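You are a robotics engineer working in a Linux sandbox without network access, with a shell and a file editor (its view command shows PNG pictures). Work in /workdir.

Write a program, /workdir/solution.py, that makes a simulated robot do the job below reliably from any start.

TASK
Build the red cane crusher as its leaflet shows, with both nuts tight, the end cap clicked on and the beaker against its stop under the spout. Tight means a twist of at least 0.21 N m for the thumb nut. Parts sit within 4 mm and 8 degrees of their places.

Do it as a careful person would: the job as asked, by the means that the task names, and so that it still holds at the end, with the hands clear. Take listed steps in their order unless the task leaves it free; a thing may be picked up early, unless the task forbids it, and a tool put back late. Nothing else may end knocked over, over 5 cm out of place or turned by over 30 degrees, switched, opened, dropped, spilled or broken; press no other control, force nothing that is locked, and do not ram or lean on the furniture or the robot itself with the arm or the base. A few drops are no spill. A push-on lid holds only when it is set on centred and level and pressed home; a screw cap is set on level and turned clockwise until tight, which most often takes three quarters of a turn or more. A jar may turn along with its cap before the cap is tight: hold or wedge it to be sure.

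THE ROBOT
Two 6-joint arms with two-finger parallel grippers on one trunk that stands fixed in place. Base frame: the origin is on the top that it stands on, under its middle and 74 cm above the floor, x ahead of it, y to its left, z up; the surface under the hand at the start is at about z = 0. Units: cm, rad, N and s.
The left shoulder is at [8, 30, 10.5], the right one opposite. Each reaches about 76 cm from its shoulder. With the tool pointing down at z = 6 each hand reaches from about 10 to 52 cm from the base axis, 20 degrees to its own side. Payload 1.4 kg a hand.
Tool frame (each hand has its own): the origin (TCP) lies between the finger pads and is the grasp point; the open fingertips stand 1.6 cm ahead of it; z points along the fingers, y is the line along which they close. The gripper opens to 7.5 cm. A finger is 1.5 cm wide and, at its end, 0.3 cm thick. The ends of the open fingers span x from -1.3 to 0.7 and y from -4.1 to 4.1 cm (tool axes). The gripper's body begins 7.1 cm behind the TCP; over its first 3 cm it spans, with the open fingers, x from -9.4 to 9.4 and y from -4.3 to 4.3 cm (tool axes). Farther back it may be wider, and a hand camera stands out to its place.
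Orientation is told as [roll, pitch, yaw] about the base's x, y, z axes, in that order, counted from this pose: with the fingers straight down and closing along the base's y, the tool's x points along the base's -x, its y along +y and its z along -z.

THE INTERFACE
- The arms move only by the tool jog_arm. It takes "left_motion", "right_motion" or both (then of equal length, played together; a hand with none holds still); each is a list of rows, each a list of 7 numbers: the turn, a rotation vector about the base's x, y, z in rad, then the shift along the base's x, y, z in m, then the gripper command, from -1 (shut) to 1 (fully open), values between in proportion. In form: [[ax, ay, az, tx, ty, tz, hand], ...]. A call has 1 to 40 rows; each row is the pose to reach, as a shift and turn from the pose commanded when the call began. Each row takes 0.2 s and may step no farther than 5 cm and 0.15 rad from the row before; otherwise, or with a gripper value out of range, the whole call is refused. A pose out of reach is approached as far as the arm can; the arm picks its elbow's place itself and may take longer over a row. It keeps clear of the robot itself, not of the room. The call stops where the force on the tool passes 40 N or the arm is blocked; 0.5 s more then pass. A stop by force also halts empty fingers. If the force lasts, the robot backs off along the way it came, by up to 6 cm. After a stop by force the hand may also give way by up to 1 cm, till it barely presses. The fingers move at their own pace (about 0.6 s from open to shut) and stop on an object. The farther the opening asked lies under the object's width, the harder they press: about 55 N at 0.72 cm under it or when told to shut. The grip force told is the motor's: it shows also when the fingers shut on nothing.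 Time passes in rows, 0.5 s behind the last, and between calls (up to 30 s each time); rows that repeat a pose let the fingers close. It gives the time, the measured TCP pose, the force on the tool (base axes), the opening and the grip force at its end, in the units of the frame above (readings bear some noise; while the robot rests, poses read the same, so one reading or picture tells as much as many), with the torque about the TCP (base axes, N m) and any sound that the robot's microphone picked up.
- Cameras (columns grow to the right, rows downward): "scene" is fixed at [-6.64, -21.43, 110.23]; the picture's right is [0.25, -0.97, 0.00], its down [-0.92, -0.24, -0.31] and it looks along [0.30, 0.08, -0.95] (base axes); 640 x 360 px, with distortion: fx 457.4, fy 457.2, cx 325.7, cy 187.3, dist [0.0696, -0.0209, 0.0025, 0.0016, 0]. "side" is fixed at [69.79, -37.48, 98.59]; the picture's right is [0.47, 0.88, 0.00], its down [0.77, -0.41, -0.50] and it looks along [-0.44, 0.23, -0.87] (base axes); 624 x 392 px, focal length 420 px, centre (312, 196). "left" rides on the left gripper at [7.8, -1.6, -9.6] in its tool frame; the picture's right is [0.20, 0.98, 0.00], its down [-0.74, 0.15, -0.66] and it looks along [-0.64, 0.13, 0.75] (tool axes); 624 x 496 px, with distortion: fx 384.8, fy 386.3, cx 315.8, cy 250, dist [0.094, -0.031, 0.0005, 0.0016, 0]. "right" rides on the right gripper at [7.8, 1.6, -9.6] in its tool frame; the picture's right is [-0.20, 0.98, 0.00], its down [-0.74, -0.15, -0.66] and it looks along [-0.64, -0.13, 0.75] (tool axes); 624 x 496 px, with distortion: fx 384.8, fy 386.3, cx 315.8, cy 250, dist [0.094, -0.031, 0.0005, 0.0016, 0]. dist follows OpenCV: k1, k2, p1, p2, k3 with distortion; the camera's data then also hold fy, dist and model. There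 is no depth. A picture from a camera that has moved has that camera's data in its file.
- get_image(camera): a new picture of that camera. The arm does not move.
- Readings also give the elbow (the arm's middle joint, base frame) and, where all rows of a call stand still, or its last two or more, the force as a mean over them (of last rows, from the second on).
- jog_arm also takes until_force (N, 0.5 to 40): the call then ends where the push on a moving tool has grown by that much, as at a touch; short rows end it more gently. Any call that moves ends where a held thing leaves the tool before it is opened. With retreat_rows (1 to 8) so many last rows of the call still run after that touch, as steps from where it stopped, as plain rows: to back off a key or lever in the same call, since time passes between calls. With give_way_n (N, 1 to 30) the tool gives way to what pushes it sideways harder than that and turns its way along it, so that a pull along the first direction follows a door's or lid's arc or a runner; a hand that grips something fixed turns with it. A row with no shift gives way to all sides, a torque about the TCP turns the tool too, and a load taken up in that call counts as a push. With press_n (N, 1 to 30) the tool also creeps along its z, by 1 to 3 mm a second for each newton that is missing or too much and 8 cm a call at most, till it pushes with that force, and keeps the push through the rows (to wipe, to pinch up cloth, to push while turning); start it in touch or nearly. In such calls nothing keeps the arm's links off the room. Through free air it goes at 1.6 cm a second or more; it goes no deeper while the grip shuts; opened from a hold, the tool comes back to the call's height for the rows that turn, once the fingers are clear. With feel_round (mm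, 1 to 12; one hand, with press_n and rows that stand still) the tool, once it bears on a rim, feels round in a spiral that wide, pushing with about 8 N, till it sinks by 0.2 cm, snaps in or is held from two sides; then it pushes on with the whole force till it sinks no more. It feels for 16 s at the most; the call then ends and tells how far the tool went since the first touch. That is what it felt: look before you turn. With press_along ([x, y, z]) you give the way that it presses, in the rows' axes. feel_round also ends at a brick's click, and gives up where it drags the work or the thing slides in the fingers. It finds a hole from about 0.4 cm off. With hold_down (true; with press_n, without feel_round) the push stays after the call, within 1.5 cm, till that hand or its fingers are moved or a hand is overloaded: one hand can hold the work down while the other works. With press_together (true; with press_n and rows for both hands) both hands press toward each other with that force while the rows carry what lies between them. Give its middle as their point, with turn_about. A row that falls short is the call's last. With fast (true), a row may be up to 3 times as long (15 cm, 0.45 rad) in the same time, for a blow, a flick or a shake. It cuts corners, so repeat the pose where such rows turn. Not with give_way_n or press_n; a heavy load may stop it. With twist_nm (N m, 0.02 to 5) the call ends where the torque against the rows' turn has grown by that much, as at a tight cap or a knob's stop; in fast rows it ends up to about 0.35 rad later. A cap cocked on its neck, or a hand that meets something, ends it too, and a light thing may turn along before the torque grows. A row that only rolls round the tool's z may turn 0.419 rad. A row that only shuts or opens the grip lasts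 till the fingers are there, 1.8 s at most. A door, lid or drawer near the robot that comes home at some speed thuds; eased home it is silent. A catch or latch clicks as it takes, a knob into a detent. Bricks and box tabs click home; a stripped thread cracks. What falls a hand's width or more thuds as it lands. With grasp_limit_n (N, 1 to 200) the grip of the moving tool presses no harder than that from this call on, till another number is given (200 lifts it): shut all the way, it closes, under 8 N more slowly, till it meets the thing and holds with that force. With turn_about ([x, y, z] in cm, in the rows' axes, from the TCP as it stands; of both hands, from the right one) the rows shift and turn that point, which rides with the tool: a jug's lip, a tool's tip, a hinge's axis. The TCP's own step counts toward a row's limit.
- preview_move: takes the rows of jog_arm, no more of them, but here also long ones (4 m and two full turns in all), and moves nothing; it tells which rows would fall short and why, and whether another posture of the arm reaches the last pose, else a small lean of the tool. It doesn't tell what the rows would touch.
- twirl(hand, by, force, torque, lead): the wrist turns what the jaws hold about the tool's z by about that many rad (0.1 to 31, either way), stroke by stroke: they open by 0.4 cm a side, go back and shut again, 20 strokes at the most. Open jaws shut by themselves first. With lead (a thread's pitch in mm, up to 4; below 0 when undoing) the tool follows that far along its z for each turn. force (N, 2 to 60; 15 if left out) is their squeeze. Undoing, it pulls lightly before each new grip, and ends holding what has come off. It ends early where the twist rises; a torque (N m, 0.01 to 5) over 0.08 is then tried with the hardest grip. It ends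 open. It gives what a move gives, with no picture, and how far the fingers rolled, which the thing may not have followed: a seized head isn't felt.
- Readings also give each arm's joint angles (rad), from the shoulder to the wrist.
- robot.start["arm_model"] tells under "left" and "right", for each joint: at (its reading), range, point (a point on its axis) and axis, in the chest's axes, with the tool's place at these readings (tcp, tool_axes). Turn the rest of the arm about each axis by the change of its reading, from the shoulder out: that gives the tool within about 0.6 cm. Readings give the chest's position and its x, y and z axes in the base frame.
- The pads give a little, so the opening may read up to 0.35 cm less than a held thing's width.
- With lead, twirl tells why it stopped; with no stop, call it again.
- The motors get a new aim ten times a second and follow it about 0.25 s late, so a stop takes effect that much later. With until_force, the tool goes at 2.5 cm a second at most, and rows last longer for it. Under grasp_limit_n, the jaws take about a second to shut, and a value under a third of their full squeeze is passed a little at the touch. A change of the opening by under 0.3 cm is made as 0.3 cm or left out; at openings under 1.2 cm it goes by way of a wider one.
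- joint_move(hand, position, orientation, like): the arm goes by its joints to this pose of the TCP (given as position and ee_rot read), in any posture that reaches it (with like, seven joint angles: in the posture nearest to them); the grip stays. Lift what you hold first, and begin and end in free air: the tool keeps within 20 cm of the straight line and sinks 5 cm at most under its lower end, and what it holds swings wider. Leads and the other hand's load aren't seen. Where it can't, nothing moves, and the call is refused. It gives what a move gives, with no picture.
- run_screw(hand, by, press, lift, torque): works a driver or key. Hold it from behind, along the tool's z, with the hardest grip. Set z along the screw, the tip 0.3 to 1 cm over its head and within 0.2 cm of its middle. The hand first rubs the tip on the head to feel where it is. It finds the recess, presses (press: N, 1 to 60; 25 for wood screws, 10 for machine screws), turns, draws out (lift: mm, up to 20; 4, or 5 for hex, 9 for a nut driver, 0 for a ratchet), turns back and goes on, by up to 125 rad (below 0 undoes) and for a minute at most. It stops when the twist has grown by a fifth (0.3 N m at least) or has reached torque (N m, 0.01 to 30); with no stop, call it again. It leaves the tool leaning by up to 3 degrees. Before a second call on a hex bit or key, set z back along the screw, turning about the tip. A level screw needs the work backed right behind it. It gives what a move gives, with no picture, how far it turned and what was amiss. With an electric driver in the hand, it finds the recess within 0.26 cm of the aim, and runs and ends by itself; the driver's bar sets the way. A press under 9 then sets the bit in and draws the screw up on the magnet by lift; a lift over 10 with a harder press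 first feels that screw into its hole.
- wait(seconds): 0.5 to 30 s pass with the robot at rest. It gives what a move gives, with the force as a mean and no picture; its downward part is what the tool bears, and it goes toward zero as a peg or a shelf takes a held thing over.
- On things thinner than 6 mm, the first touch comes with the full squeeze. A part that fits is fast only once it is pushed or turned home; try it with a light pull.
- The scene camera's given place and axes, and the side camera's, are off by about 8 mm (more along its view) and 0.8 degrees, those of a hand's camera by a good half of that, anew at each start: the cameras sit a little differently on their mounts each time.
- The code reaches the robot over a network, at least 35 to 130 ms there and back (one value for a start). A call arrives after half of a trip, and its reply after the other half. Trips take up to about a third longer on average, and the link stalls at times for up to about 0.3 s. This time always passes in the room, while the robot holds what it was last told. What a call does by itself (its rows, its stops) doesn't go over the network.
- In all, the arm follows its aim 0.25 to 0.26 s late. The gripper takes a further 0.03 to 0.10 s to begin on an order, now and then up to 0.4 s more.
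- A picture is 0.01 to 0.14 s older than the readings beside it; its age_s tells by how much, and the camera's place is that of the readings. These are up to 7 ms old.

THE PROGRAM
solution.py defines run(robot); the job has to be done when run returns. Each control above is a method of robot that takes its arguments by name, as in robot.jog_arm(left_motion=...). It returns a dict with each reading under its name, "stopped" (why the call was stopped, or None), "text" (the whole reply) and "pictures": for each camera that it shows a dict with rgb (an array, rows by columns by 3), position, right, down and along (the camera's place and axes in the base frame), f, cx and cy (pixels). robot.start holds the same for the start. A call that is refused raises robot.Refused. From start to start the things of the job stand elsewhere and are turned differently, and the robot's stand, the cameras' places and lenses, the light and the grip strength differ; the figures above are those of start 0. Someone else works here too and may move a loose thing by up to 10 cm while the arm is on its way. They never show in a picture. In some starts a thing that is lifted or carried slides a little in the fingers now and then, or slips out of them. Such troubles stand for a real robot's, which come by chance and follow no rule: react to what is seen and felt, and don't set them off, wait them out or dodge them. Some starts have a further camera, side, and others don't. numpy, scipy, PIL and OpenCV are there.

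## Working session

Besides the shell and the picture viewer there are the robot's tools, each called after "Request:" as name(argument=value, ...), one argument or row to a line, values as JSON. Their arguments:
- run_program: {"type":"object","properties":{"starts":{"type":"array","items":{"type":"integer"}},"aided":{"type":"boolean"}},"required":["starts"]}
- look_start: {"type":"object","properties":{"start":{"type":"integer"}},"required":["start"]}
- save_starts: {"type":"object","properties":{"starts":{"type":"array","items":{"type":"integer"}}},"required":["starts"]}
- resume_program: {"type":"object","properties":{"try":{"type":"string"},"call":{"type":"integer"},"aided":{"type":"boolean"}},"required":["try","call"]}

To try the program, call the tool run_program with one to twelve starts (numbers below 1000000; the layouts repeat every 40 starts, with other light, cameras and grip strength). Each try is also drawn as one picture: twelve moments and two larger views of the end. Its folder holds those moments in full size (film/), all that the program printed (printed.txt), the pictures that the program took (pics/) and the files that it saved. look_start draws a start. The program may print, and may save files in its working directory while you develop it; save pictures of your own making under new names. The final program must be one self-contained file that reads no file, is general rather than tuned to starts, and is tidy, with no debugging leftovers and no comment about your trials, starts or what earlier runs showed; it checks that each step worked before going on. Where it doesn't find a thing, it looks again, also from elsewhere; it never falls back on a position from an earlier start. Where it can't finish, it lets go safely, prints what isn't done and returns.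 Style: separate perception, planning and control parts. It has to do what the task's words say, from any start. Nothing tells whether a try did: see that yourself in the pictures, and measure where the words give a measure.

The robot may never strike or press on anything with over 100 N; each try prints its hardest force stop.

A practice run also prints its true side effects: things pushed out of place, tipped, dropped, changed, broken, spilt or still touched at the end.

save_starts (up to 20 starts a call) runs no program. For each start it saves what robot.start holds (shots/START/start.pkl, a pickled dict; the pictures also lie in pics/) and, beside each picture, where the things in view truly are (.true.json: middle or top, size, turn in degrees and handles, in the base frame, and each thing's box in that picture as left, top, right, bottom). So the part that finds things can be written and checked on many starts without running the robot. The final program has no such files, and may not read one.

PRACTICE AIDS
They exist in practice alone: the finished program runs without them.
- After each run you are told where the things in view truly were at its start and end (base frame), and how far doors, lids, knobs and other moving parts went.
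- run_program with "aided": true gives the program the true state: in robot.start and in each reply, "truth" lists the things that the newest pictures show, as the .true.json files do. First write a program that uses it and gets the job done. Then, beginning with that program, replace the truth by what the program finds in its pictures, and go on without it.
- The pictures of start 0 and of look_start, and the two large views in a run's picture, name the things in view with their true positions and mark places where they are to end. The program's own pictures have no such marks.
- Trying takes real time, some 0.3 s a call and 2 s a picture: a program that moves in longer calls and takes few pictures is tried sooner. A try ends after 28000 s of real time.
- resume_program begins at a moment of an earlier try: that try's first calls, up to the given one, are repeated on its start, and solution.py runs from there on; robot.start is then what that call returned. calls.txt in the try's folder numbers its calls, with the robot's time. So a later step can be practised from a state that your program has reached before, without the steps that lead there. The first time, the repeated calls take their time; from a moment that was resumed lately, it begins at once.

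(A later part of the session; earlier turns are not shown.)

View /workdir/tmp/a.png

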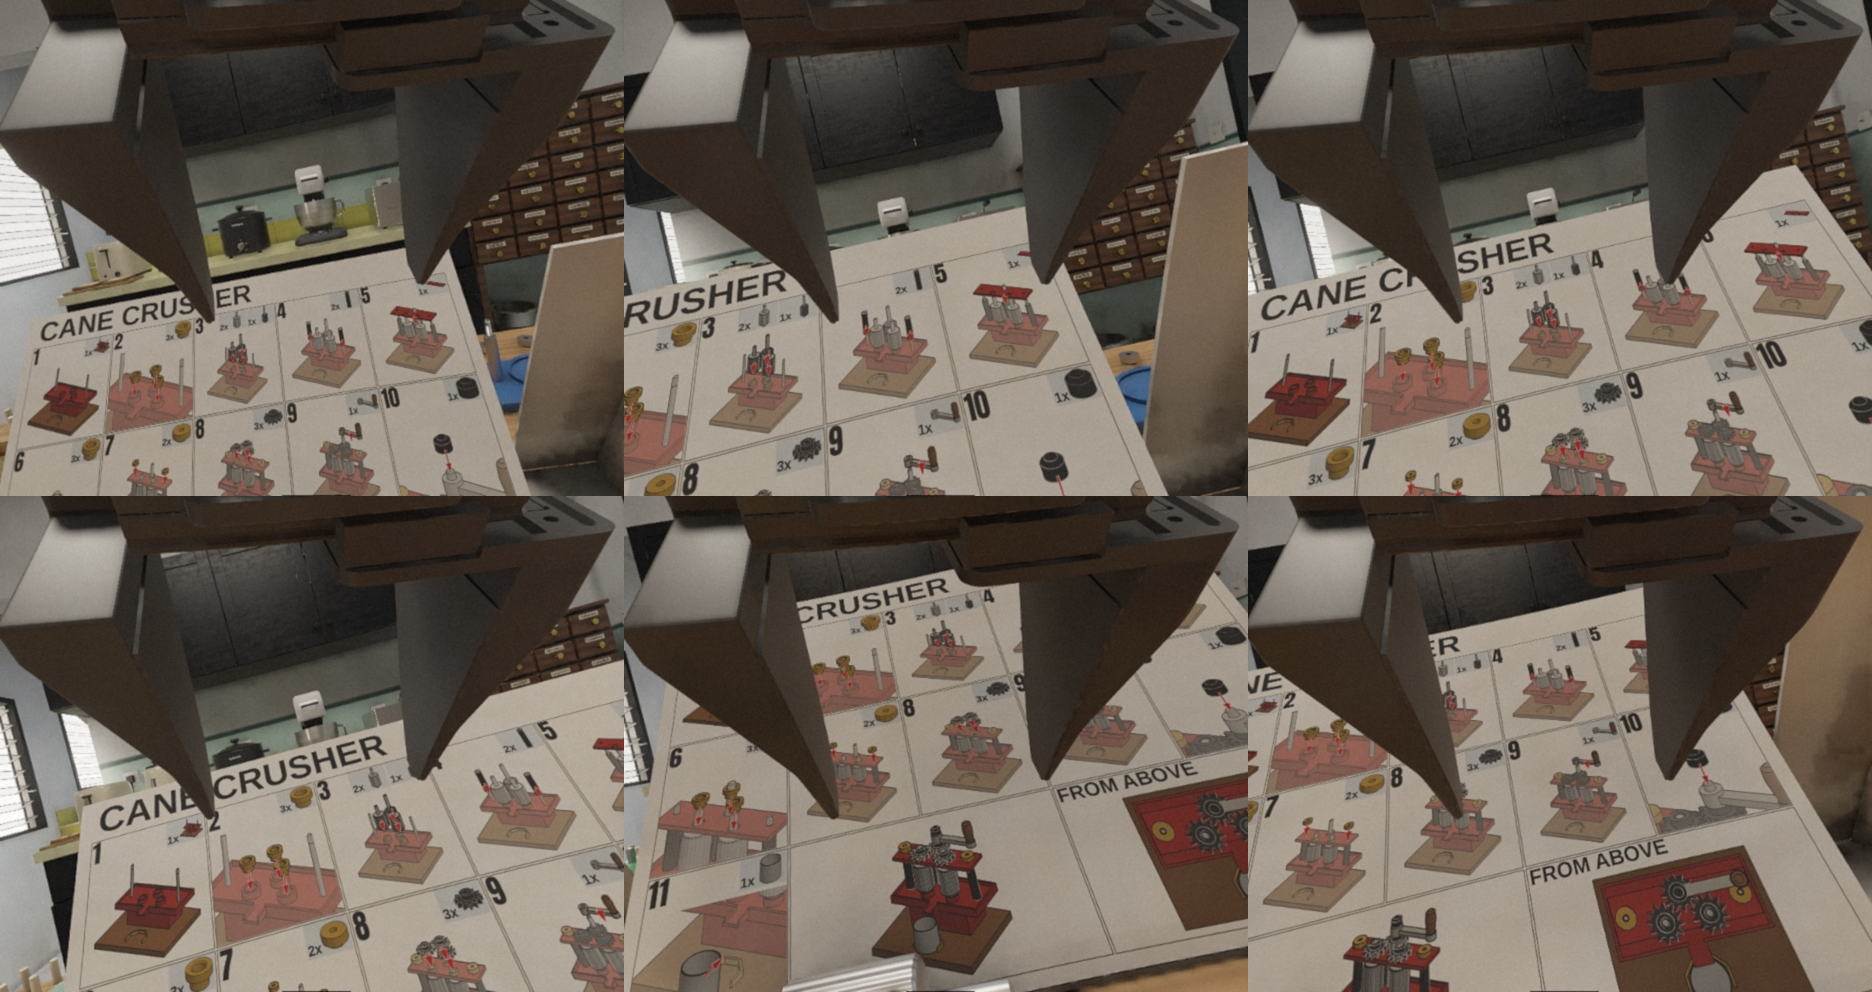

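```bash
cd /workdir
cat > dev/ex0.py <<'E'
import pickle,time
def cam_mount(h):
    s=1 if h=='left' else -1
    M=np.array([[0.2*s,0.98,0],[-0.7404,0.1511*s,-0.655],[-0.642,0.131*s,0.7555]]).T
    u,_,v=np.linalg.svd(M)
    return np.array([7.8,-1.6*s,-9.6]),u@v
def okq(q,m=0.03): return q is not None and np.all(q>LO+m) and np.all(q<HI-m)
class Bot:
    def __init__(s,robot):
        s.r=robot; s.last=robot.start
        s.cmd={h:(np.array(s.last[h+'_position'],float),rpy(*s.last[h+'_ee_rot'])) for h in('left','right')}
        s.g={'left':1,'right':1}; s.n=0
    def go(s,h,p,R=None,g=None,step=4,hold=1,**k):
        p0,R0=s.cmd[h]; R=R0 if R is None else R; p=np.array(p,float)
        if g is not None: s.g[h]=g
        w=logr(R@R0.T); n=int(max(1,np.ceil(np.linalg.norm(p-p0)/step),np.ceil(np.linalg.norm(w)/0.14)))
        for i in range(1,n+1):
            if not okq(ik(h,p0+(p-p0)*i/n,rv(w*i/n)@R0),0.01): print('BAD PATH',h,p,i,n,ik(h,p0+(p-p0)*i/n,rv(w*i/n)@R0)); return
        rows=[list(w*min(i,n)/n)+list((p-p0)*min(i,n)/n/100)+[s.g[h]] for i in range(1,n+1+hold)]
        s.last=s.r.jog_arm(**{h+'_motion':rows},**k); s.cmd[h]=(p,R)
        s.show(h); return s.last
    def show(s,h):
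        p,R=s.cmd[h]
        print(h,p.round(1),'err',(s.last[h+'_position']-p).round(2),np.round(np.degrees(logr(rpy(*s.last[h+'_ee_rot'])@R.T)),2),s.last[h+'_ft_force'],s.last['stopped'],s.last['time_s'],s.last[h+'_opening'])
    def jm(s,h,p,R):
        e=Rot.from_matrix(R@DOWN).as_euler('xyz')
        s.last=s.r.joint_move(hand=h,position=list(map(float,p)),orientation=list(map(float,e))); s.cmd[h]=(np.array(p,float),R); s.show(h)
    def pic(s,c,tag=''):
        r=s.r.get_image(camera=c); s.n+=1
        pickle.dump(dict(r=r,last=s.last,cmd=dict(s.cmd),tag=tag,cam=c),open(f'p{s.n:03d}.pkl','wb')); return r
def tool_R(az,tilt,roll=0,side=0):
    return rv([0,0,az])@rv([0,-tilt,0])@rv([side,0,0])@rv([0,0,roll])@DOWN
def view(h,target,R,dist,px=(0,-0.3)):
    c,M=cam_mount(h)
    d=R@M@unit([px[0],px[1],1])
    return np.array(target)-d*dist-R@c,R
E
cat > tmp/r1.py <<'E'
def plan():
    P=[]
    s=-1
    def az(h,t): return np.arctan2(t[1]-(30 if h=='left' else -30),t[0]-6)
    for t,tilt,d,yaw in [((24.2,-6.3,9),0.6,26,0),((24.2,-6.3,9),0.35,22,0),((24.2,-6.3,9),0.35,20,-0.8),((24.2,-6.3,9),0.35,20,0.8),
                     ((27,-33,2),0.2,22,0),((27,-33,2),0.0,17,0),((34,-33,2),0.0,17,0),((34,-33,2),0.0,17,1.0),((32,-46,5),0.0,20,0),((40,-40,2),0.0,20,0),((17,-48,2),0.0,17,0),((18,-25,2),0,17,0),((16,-37,1),0,17,0)]:
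        h='right'; P.append((h,)+view(h,t,tool_R(az(h,t),tilt,yaw),d))
    for t,tilt,d,yaw in [((35.3,26.4,8),0.5,24,0),((35.3,26.4,12),0.6,17,0),((47.6,8.3,2),0.3,22,0),((32.4,13.6,4),0.2,18,0),((28.4,20.8,2),0.2,20,0),((39.3,41.9,1),0,16,0),((17.6,18.6,8),0.2,18,0)]:
        h='left'; P.append((h,)+view(h,t,tool_R(az(h,t),tilt,yaw),d))
    return P
def run(robot):
    np.set_printoptions(precision=3,suppress=True)
    b=Bot(robot)
    b.jm('left',[36,34,21],tool_R(0,0.4))
    b.jm('right',[36,-22,21],tool_R(0.2,0.4))
    last='right'
    for h,p,R in plan():
        if not okq(ik(h,p,R)): print('skip',h,p); continue
        b.jm(h,p,R); b.pic(h)
if __name__=='__main__':
    for h,p,R in plan(): print(h,p.round(1),okq(ik(h,p,R)),np.round(ik(h,p,R),2) if ik(h,p,R) is not None else None)
E
cat > mk.sh <<'E'
#!/bin/bash
(sed '/^if __name__/,$d' dev/kin.py; cat dev/ex0.py; cat $1) > solution.py
E
chmod +x mk.sh; ./mk.sh tmp/r1.py; python3 solution.py
```

```text
right [ 17.6 -14.   19.1] True [ 0.95 -0.63  2.05  1.12  1.59  0.03]
right [21.3 -9.8 18.5] True [ 0.92 -0.2   1.76  1.23  1.57  0.01]
right [22.2 -8.6 17.1] True [ 0.79 -0.2   1.84  1.15  1.53  0.68]
right [22.4 -8.9 17. ] True [ 1.04 -0.2   1.84  1.15  1.61 -0.68]
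right [ 24.  -32.4  12. ] True [-0.13 -0.37  2.13  1.18  1.57  0.01]
right [ 27.9 -33.3   7.9] True [-0.15 -0.01  2.02  1.13  1.57 -0.01]
right [ 34.9 -33.3   7.9] True [-0.11  0.25  1.72  1.17  1.57 -0.01]
right [ 34.8 -32.4   7.9] True [ 0.03  0.18  1.81  1.15  1.57 -0.86]
right [ 31.8 -45.8  13.6] True [-0.55  0.29  1.45  1.4   1.57  0.  ]
right [ 39.8 -39.9  10.6] True [-0.29  0.49  1.29  1.36  1.57  0.  ]
right [ 17.3 -48.9   7.9] True [-1.03 -0.01  2.02  1.13  1.57 -0.01]
right [ 19.  -24.8   7.9] True [ 0.38 -0.33  2.28  1.19  1.57 -0.01]
right [ 16.7 -37.7   6.9] True [-0.62 -0.36  2.34  1.16  1.57 -0.01]
left [27.8 26.9 17.9] True [ 0.14 -0.47  2.    1.11  1.58  0.02]
left [32.8 26.9 17.4] True [ 0.11 -0.38  2.    0.92  1.57 -0.01]
left [43.9 10.  11.7] True [0.49 0.51 1.21 1.12 1.57 0.  ]
left [31.8 14.1 10.8] True [ 0.55  0.1   1.77  1.07  1.57 -0.  ]
left [26.6 21.5 10.4] True [ 0.39 -0.21  2.08  1.07  1.57  0.  ]
left [40.5 42.6  6. ] True [-0.35  0.56  1.36  1.22  1.57 -0.01]
left [17.1 19.3 14.8] True [ 0.77 -0.46  2.07  1.33  1.57 -0.01]
```

Request:
run_program(
  starts=[0],
  aided=true,
)

```text
start 0: the program crashed; ended at 18 s after 27 calls; force stops 0; side effects: crush base is still touched; picture: runs/004_start0/film.png
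truly, at the start (base frame, cm): crusher base middle [24.2, -6.3, 9.3], turned 106.0 degrees; juice beaker middle [32.4, 13.6, 3.6], turned 36.0 degrees; brass bush middle [18.2, 31.8, 2.1], turned -159.0 degrees; brass bush middle [20.4, 13.2, 2.1], turned 0.0 degrees; brass bush middle [28.6, 20.8, 2.1], turned 161.0 degrees; brass bush middle [43.0, 29.2, 2.1], turned 139.0 degrees; brass bush middle [39.3, 41.9, 0.9], turned -7.0 degrees; brass bush middle [28.2, 29.3, 2.1], turned 69.0 degrees; long roll middle [35.3, 26.4, 8.4], turned 79.0 degrees; short roll middle [17.6, 18.6, 6.9], turned 91.0 degrees; short roll middle [47.6, 8.3, 2.1], turned -5.0 degrees; spacer sleeve middle [32.4, -43.8, 5.4], turned -97.0 degrees; spacer sleeve middle [31.7, -49.5, 5.4], turned -97.0 degrees; top plate middle [40.5, -39.5, 2.6], turned -97.0 degrees; gear middle [27.7, -28.4, 2.2], turned -97.0 degrees; gear middle [26.7, -36.8, 2.2], turned -97.0 degrees
truly, at the end (base frame, cm): crusher base middle [25.3, -9.0, 9.3], turned 102.0 degrees; juice beaker middle [32.4, 13.6, 3.6], turned 36.0 degrees; brass bush middle [18.2, 31.8, 2.1], turned -159.0 degrees; brass bush middle [20.4, 13.2, 2.1], turned 0.0 degrees; brass bush middle [28.6, 20.8, 2.1], turned 161.0 degrees; brass bush middle [43.0, 29.2, 2.1], turned 139.0 degrees; brass bush middle [39.3, 41.9, 0.9], turned -7.0 degrees; brass bush middle [28.2, 29.3, 2.1], turned 69.0 degrees; long roll middle [35.3, 26.4, 8.4], turned 79.0 degrees; short roll middle [17.6, 18.6, 6.9], turned 91.0 degrees; short roll middle [47.6, 8.3, 2.1], turned -5.0 degrees; spacer sleeve middle [20.8, -52.3, 5.4], turned -123.0 degrees; spacer sleeve middle [17.6, -57.1, 5.4], turned -116.0 degrees; top plate middle [31.7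, -52.1, 2.6], turned -123.0 degrees; gear middle [23.7, -36.0, 2.2], turned -123.0 degrees; gear middle [19.4, -43.2, 2.2], turned -121.0 degrees
left [36. 34. 21.] err [ 0.02  0.09 -0.06] [0.16 0.63 0.35] [-0.1, 0.2, -0.3] None 1.1 7.5
right [ 36. -22.  21.] err [ 0.09  0.06 -0.22] [ 0.47  0.33 -0.06] [0.6, 1.1, -1.6] None 2.2 7.5
right [ 17.6 -14.   19.1] err [-0.17  0.06  0.06] [0.34 0.45 1.6 ] [-0.1, -0.4, 1.7] None 3.5 7.5
right [21.3 -9.8 18.5] err [ 0.09 -0.14  0.03] [-0.46 -0.32 -0.36] [-1.1, -1.3, -1.3] None 4.6 7.5
right [22.2 -8.6 17.1] err [ 0.01 -0.15  0.01] [-0.24  0.11  0.02] [1.6, 1.7, 2.2] None 5.8 7.5
right [22.4 -8.9 17. ] err [-0.16 -0.05 -0.05] [ 0.05  0.3  -0.05] [-1.1, -1.7, -2.3] None 7.2 7.5
right [ 24.  -32.4  12. ] err [0.39 5.4  1.  ] [17.2  -1.12 -0.87] [1.4, 21.4, 5.9] None 8.8 7.51
right [ 27.9 -33.3   7.9] err [-0.31  1.45  0.28] [ 4.47  0.4  -1.71] [0.2, 0.9, 0.5] None 9.9 7.5
right [ 34.9 -33.3   7.9] err [-0.26 -0.05  0.05] [-0.08  0.3  -0.07] [-2.3, -0.3, -0.9] None 11.0 7.5
right [ 34.8 -32.4   7.9] err [ 0.02 -0.   -0.07] [-0.15  0.27 -0.07] [1.2, -0.5, -0.6] None 12.2 7.5
right [ 31.8 -45.8  13.6] err [0.09 0.01 0.05] [-0.38  0.03  0.21] [-2.9, 1.4, -1.2] None 13.5 7.5
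right [ 39.8 -39.9  10.6] err [-0.17 -0.07  0.13] [-0.03  0.31  0.4 ] [-2.1, 0.3, -0.3] None 14.6 7.5
right [ 17.3 -48.9   7.9] err [ 0.17  0.09 -0.23] [ 0.18 -0.29 -0.85] [-0.8, 0.5, -2.7] None 16.0 7.5
right [ 19.  -24.8   7.9] err [ 1.73 -2.25  0.36] [-7.55 -5.5  -4.53] [7.7, -23.3, 11.5] None 17.8 7.24
Traceback (most recent call last):
  File "solution.py", line 82, in run
    b.jm(h,p,R); b.pic(h)
    ~~~~^^^^^^^
  File "solution.py", line 54, in jm
    s.last=s.r.joint_move(hand=h,position=list(map(float,p)),orientation=list(map(float,e))); s.cmd[h]=(np.array(p,float),R); s.show(h)
           ~~~~~~~~~~~~~~^^^^^^^^^^^^^^^^^^^^^^^^^^^^^^^^^^^^^^^^^^^^^^^^^^^^^^^^^^^^^^^^^^^
Refused: it found no way there; nothing moved
```

```bash
cd /workdir; cat > mont.py <<'E'
import sys,cv2,glob,numpy as np,pickle
def mont(ims,cols=3,out='/workdir/tmp/a.png',scale=1):
    h=max(i.shape[0] for i in ims);w=max(i.shape[1] for i in ims)
    ims=[cv2.copyMakeBorder(i,0,h-i.shape[0],0,w-i.shape[1],cv2.BORDER_CONSTANT) for i in ims]
    while len(ims)%cols: ims.append(np.zeros_like(ims[0]))
    m=np.vstack([np.hstack(ims[i:i+cols]) for i in range(0,len(ims),cols)])
    if scale!=1: m=cv2.resize(m,None,fx=scale,fy=scale,interpolation=cv2.INTER_CUBIC if scale>1 else cv2.INTER_AREA)
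    cv2.imwrite(out,m)
if __name__=='__main__':
    run=glob.glob(f'/workdir/runs/{sys.argv[1]}_*')[0]; cols=int(sys.argv[2]); sc=float(sys.argv[3])
    ims=[]
    for n in sys.argv[4:]:
        d=pickle.load(open(f'{run}/p{int(n):03d}.pkl','rb'))
        im=d['r']['pictures'][d['cam']]['rgb'][:,:,::-1]
        if d['cam'] in('left','right'): im=im[::-1,::-1]
        im=np.ascontiguousarray(im); cv2.putText(im,n,(5,25),0,0.8,(0,255,255),2); ims.append(im)
    mont(ims,cols,scale=sc)
E
python3 mont.py 004 2 1.5 1 2 3 4; cp tmp/a.png tmp/b.png;  python3 mont.py 004 3 1 6 7 8 9 10 11
```

```text
(no output)
```

View /workdir/tmp/b.png

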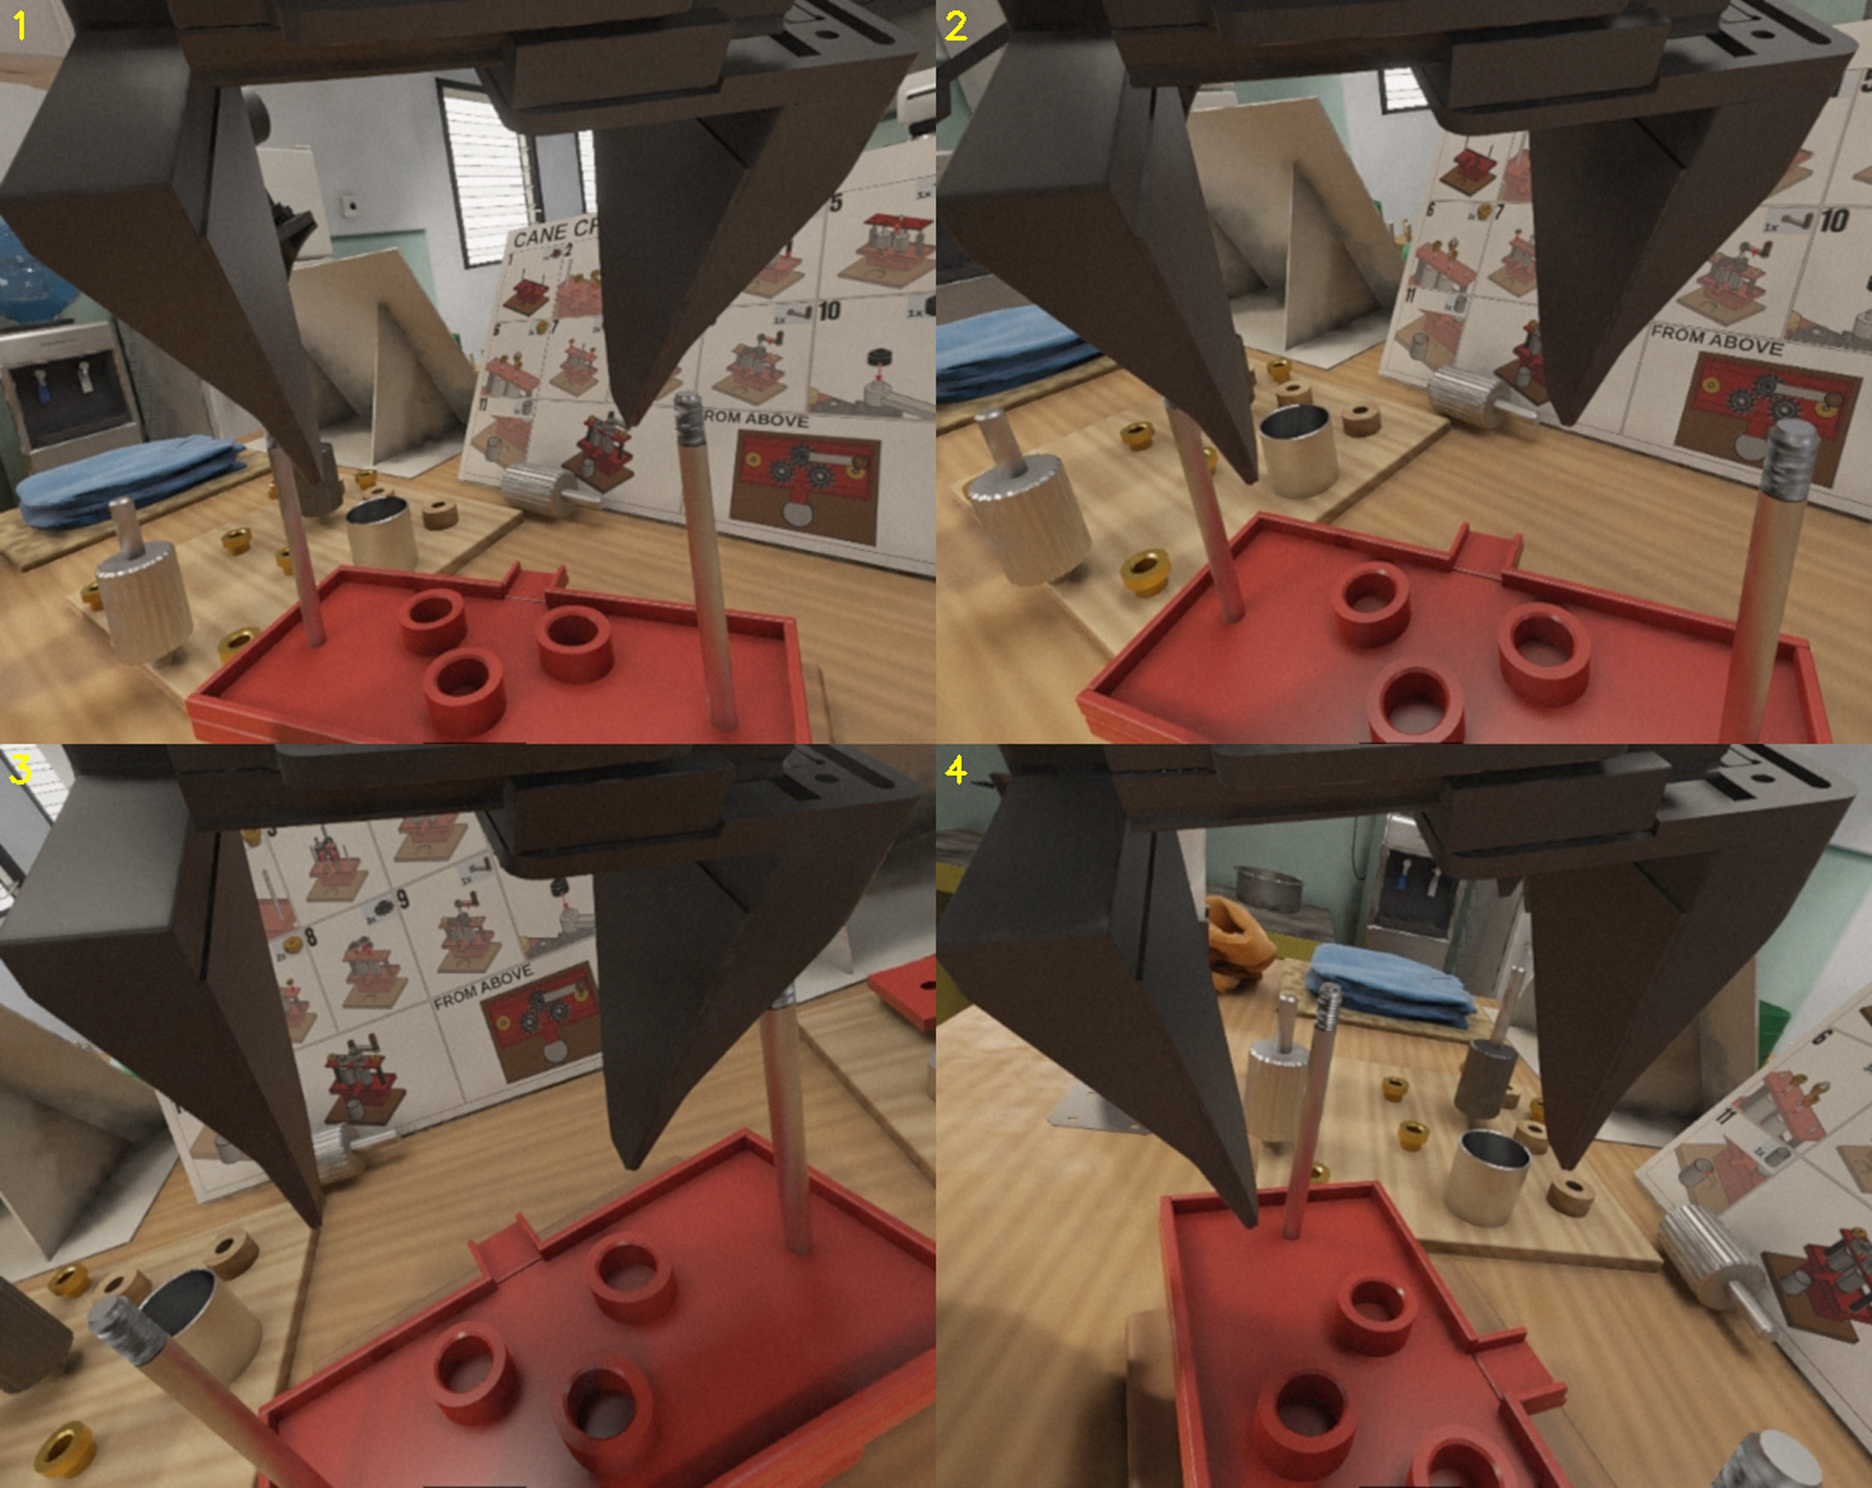

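View /workdir/tmp/a.png

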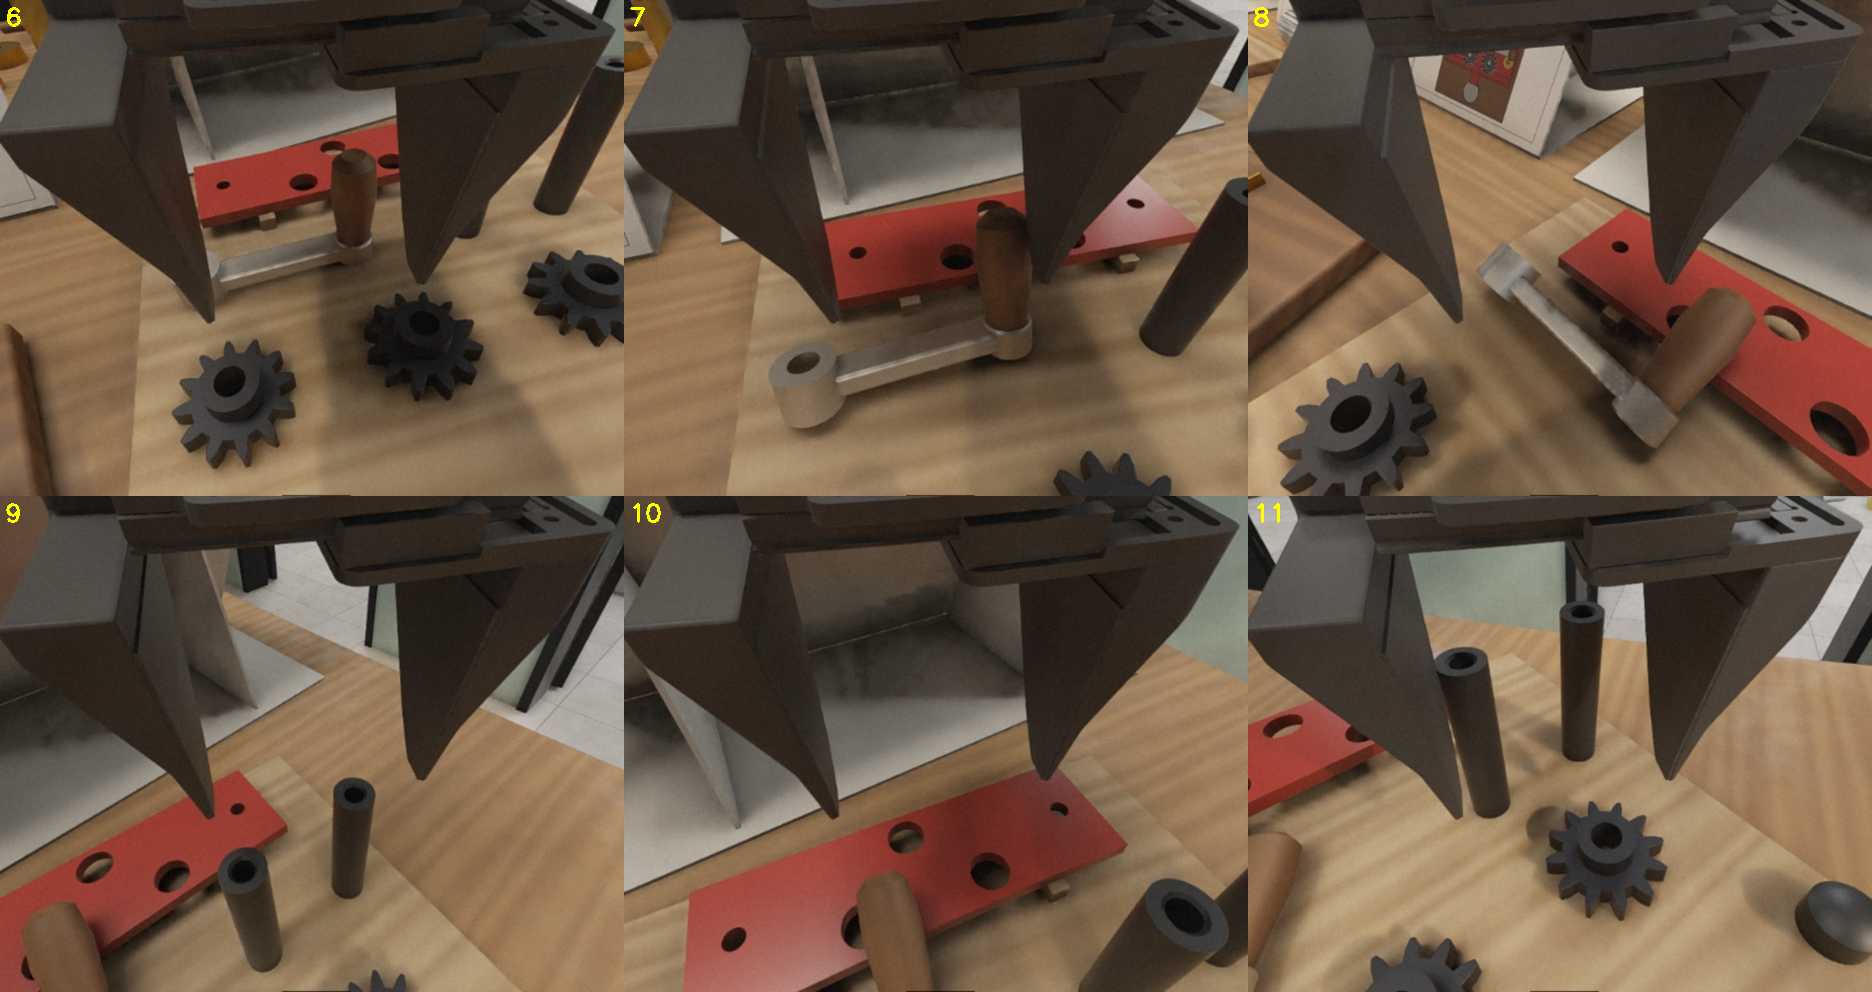

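```bash
cd /workdir; cat >> dev/ex0.py <<'E'
def fk(h,q):
    s=1 if h=='left' else -1
    R=rv([0,0,-s*q[0]]);p=np.array([6,30*s,10.5])+R@[2,0,0]; S=p
    R=R@rv([0,q[1],0]);p=p+R@[0,0,26.41];E=p
    R=R@rv([0,q[2],0]);p=p+R@[-6,0,24.5];J=p
    R=R@rv([0,q[3],0]);p=p+R@[0,0,7.4];W=p
    R=R@rv([-s*(q[4]-np.pi/2),0,0])@rv([0,0,-s*q[5]])
    return p+R@[4.4,0,16.63],R,(S,E,J,W)
HP=np.array([[x,y,z] for x,y,z in [(0,4.2,1.6),(0,-4.2,1.6),(9.4,0,-7.1),(9.4,0,-11),(-9.4,4.3,-7.1),(-9.4,-4.3,-7.1),(1,6,-7.1),(1,-6,-7.1),(-9,5,-18),(-9,-5,-18),(0,5,-18),(0,-5,-18)]])
def pts(h,q):
    p,R,_=fk(h,q); return p+HP@R.T
def jgo(s,h,q,g=None,hold=1,**k):
    p0,R0=s.cmd[h]; q0=ik(h,p0,R0); q=np.array(q,float)
    if g is not None: s.g[h]=g
    n=1
    while True:
        T=[fk(h,q0+(q-q0)*i/n)[:2] for i in range(n+1)]
        if all(np.linalg.norm(a[0]-b[0])<4.5 and np.linalg.norm(logr(a[1]@b[1].T))<0.14 for a,b in zip(T,T[1:])): break
        n+=1
    T=T[1:]+T[-1:]*hold
    while T:
        p0,R0=s.cmd[h]; C=T[:20]; T=T[20:]
        s.last=s.r.jog_arm(**{h+'_motion':[list(logr(R@R0.T))+list((p-p0)/100)+[s.g[h]] for p,R in C]},**k); s.cmd[h]=C[-1]
        for kk in s.last:
            if 'reach' in kk or 'short' in kk: print(kk,s.last[kk])
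    s.show(h)
Bot.jgo=jgo
def lift(b,h):
    p,R=b.cmd[h]; az=np.arctan2(p[1]-(30 if h=='left' else -30),p[0]-6)
    b.jgo(h,ik(h,p+[0,0,13],rv(np.array([np.sin(az),-np.cos(az),0])*0.45)@R))
    p,R=b.cmd[h]; b.jm(h,p,R)
PARK=np.array([-1.1,-0.3,1.25,1.4,1.57,0])
E
cat > tmp/r2.py <<'E'
def safe(h,q):
    P=pts(h,q); s=1 if h=='left' else -1
    return okq(q,0.05) and P[:,2].min()>21.5 and P[:,0].max()<47 and P[:,0].min()>4 and (P[:,1]*s).min()>-18 and np.hypot(P[:,0],P[:,1]).min()>13
def views(h,base,n,rng,q0):
    s=1 if h=='left' else -1
    out=[]
    while len(out)<n:
        t=np.array(base) if len(out)%2==0 else np.array([rng.uniform(15,45),base[1]+s*rng.uniform(15,45),2])
        for _ in range(3000):
            az=np.arctan2(t[1]-30*s,t[0]-6)
            R=tool_R(az,rng.uniform(0,0.7),rng.uniform(-2,2),rng.uniform(-1,1))
            p,R=view(h,t,R,rng.uniform(24,42),(rng.uniform(-.2,.2),-0.33))
            q=ik(h,p,R)
            if q is not None and safe(h,q) and all(safe(h,q0+(q-q0)*k/12) for k in range(12)): out.append(q); q0=q; break
    return out
def run(robot):
    np.set_printoptions(precision=3,suppress=True)
    t0=time.time()
    b=Bot(robot); rng=np.random.default_rng(1)
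    base=[t for t in robot.start['truth'] if t['name']=='crusher base'][0]['centre']
    for h in('left','right'): lift(b,h); b.jgo(h,PARK)
    print('t',time.time()-t0)
    b.pic('scene'); b.pic('side')
    H=np.array([0,-0.3,1.25,1.4,1.57,0])
    for h in('left','right'):
        b.jgo(h,H)
        for g in (1,0.3,-1):
            b.jgo(h,H,g=g,hold=4); b.pic(h,'grip')
        b.g[h]=1
        V=views(h,base,36,rng,H)
        print('t',time.time()-t0)
        for q in V: b.jgo(h,q); b.pic(h,'view')
        print('t',time.time()-t0)
        q=q.copy(); q[1:4]=H[1:4]; b.jgo(h,q); b.jgo(h,H); b.jgo(h,PARK)
if __name__=='__main__':
    for h in('left','right'):
        q=np.array([.3,.2,1.3,1,1.2,.5]); print(ik(h,*fk(h,q)[:2]))
        print(fk(h,PARK)[0],safe(h,np.array([0,-0.3,1.25,1.4,1.57,0])))
        t=time.time();print(np.round(views(h,[24,-6,9],6,np.random.default_rng(1),np.array([0,-0.3,1.25,1.4,1.57,0])),2),time.time()-t)
E
./mk.sh tmp/r2.py; python3 solution.py
```

```text
[0.3 0.2 1.3 1.  1.2 0.5]
[17.187801   51.95214468 34.84549112] True
[[ 0.96 -0.22  1.59  1.33  1.39 -1.49]
 [-0.21 -0.59  1.78  1.41  1.2   1.25]
 [ 1.   -0.09  1.47  1.34  1.39 -0.77]
 [-0.1  -0.41  1.71  1.36  1.48  1.54]
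 [ 0.87  0.11  1.25  1.47  1.3  -0.21]
 [-0.37 -0.36  1.64  1.48  1.41 -0.9 ]] 1.6549983024597168
[0.3 0.2 1.3 1.  1.2 0.5]
[ 17.187801   -51.95214468  34.84549112] True
[[ 0.56 -0.53  1.75  1.33  1.3   1.54]
 [-0.26 -0.71  1.85  1.37  1.63  0.9 ]
 [ 0.89 -0.52  1.67  1.45  1.56 -1.75]
 [ 0.16 -0.32  1.67  1.34  1.52  1.63]
 [ 0.63 -0.38  1.61  1.42  1.32  1.32]
 [ 0.31 -0.66  1.85  1.41  1.78 -1.37]] 0.2034008502960205
```

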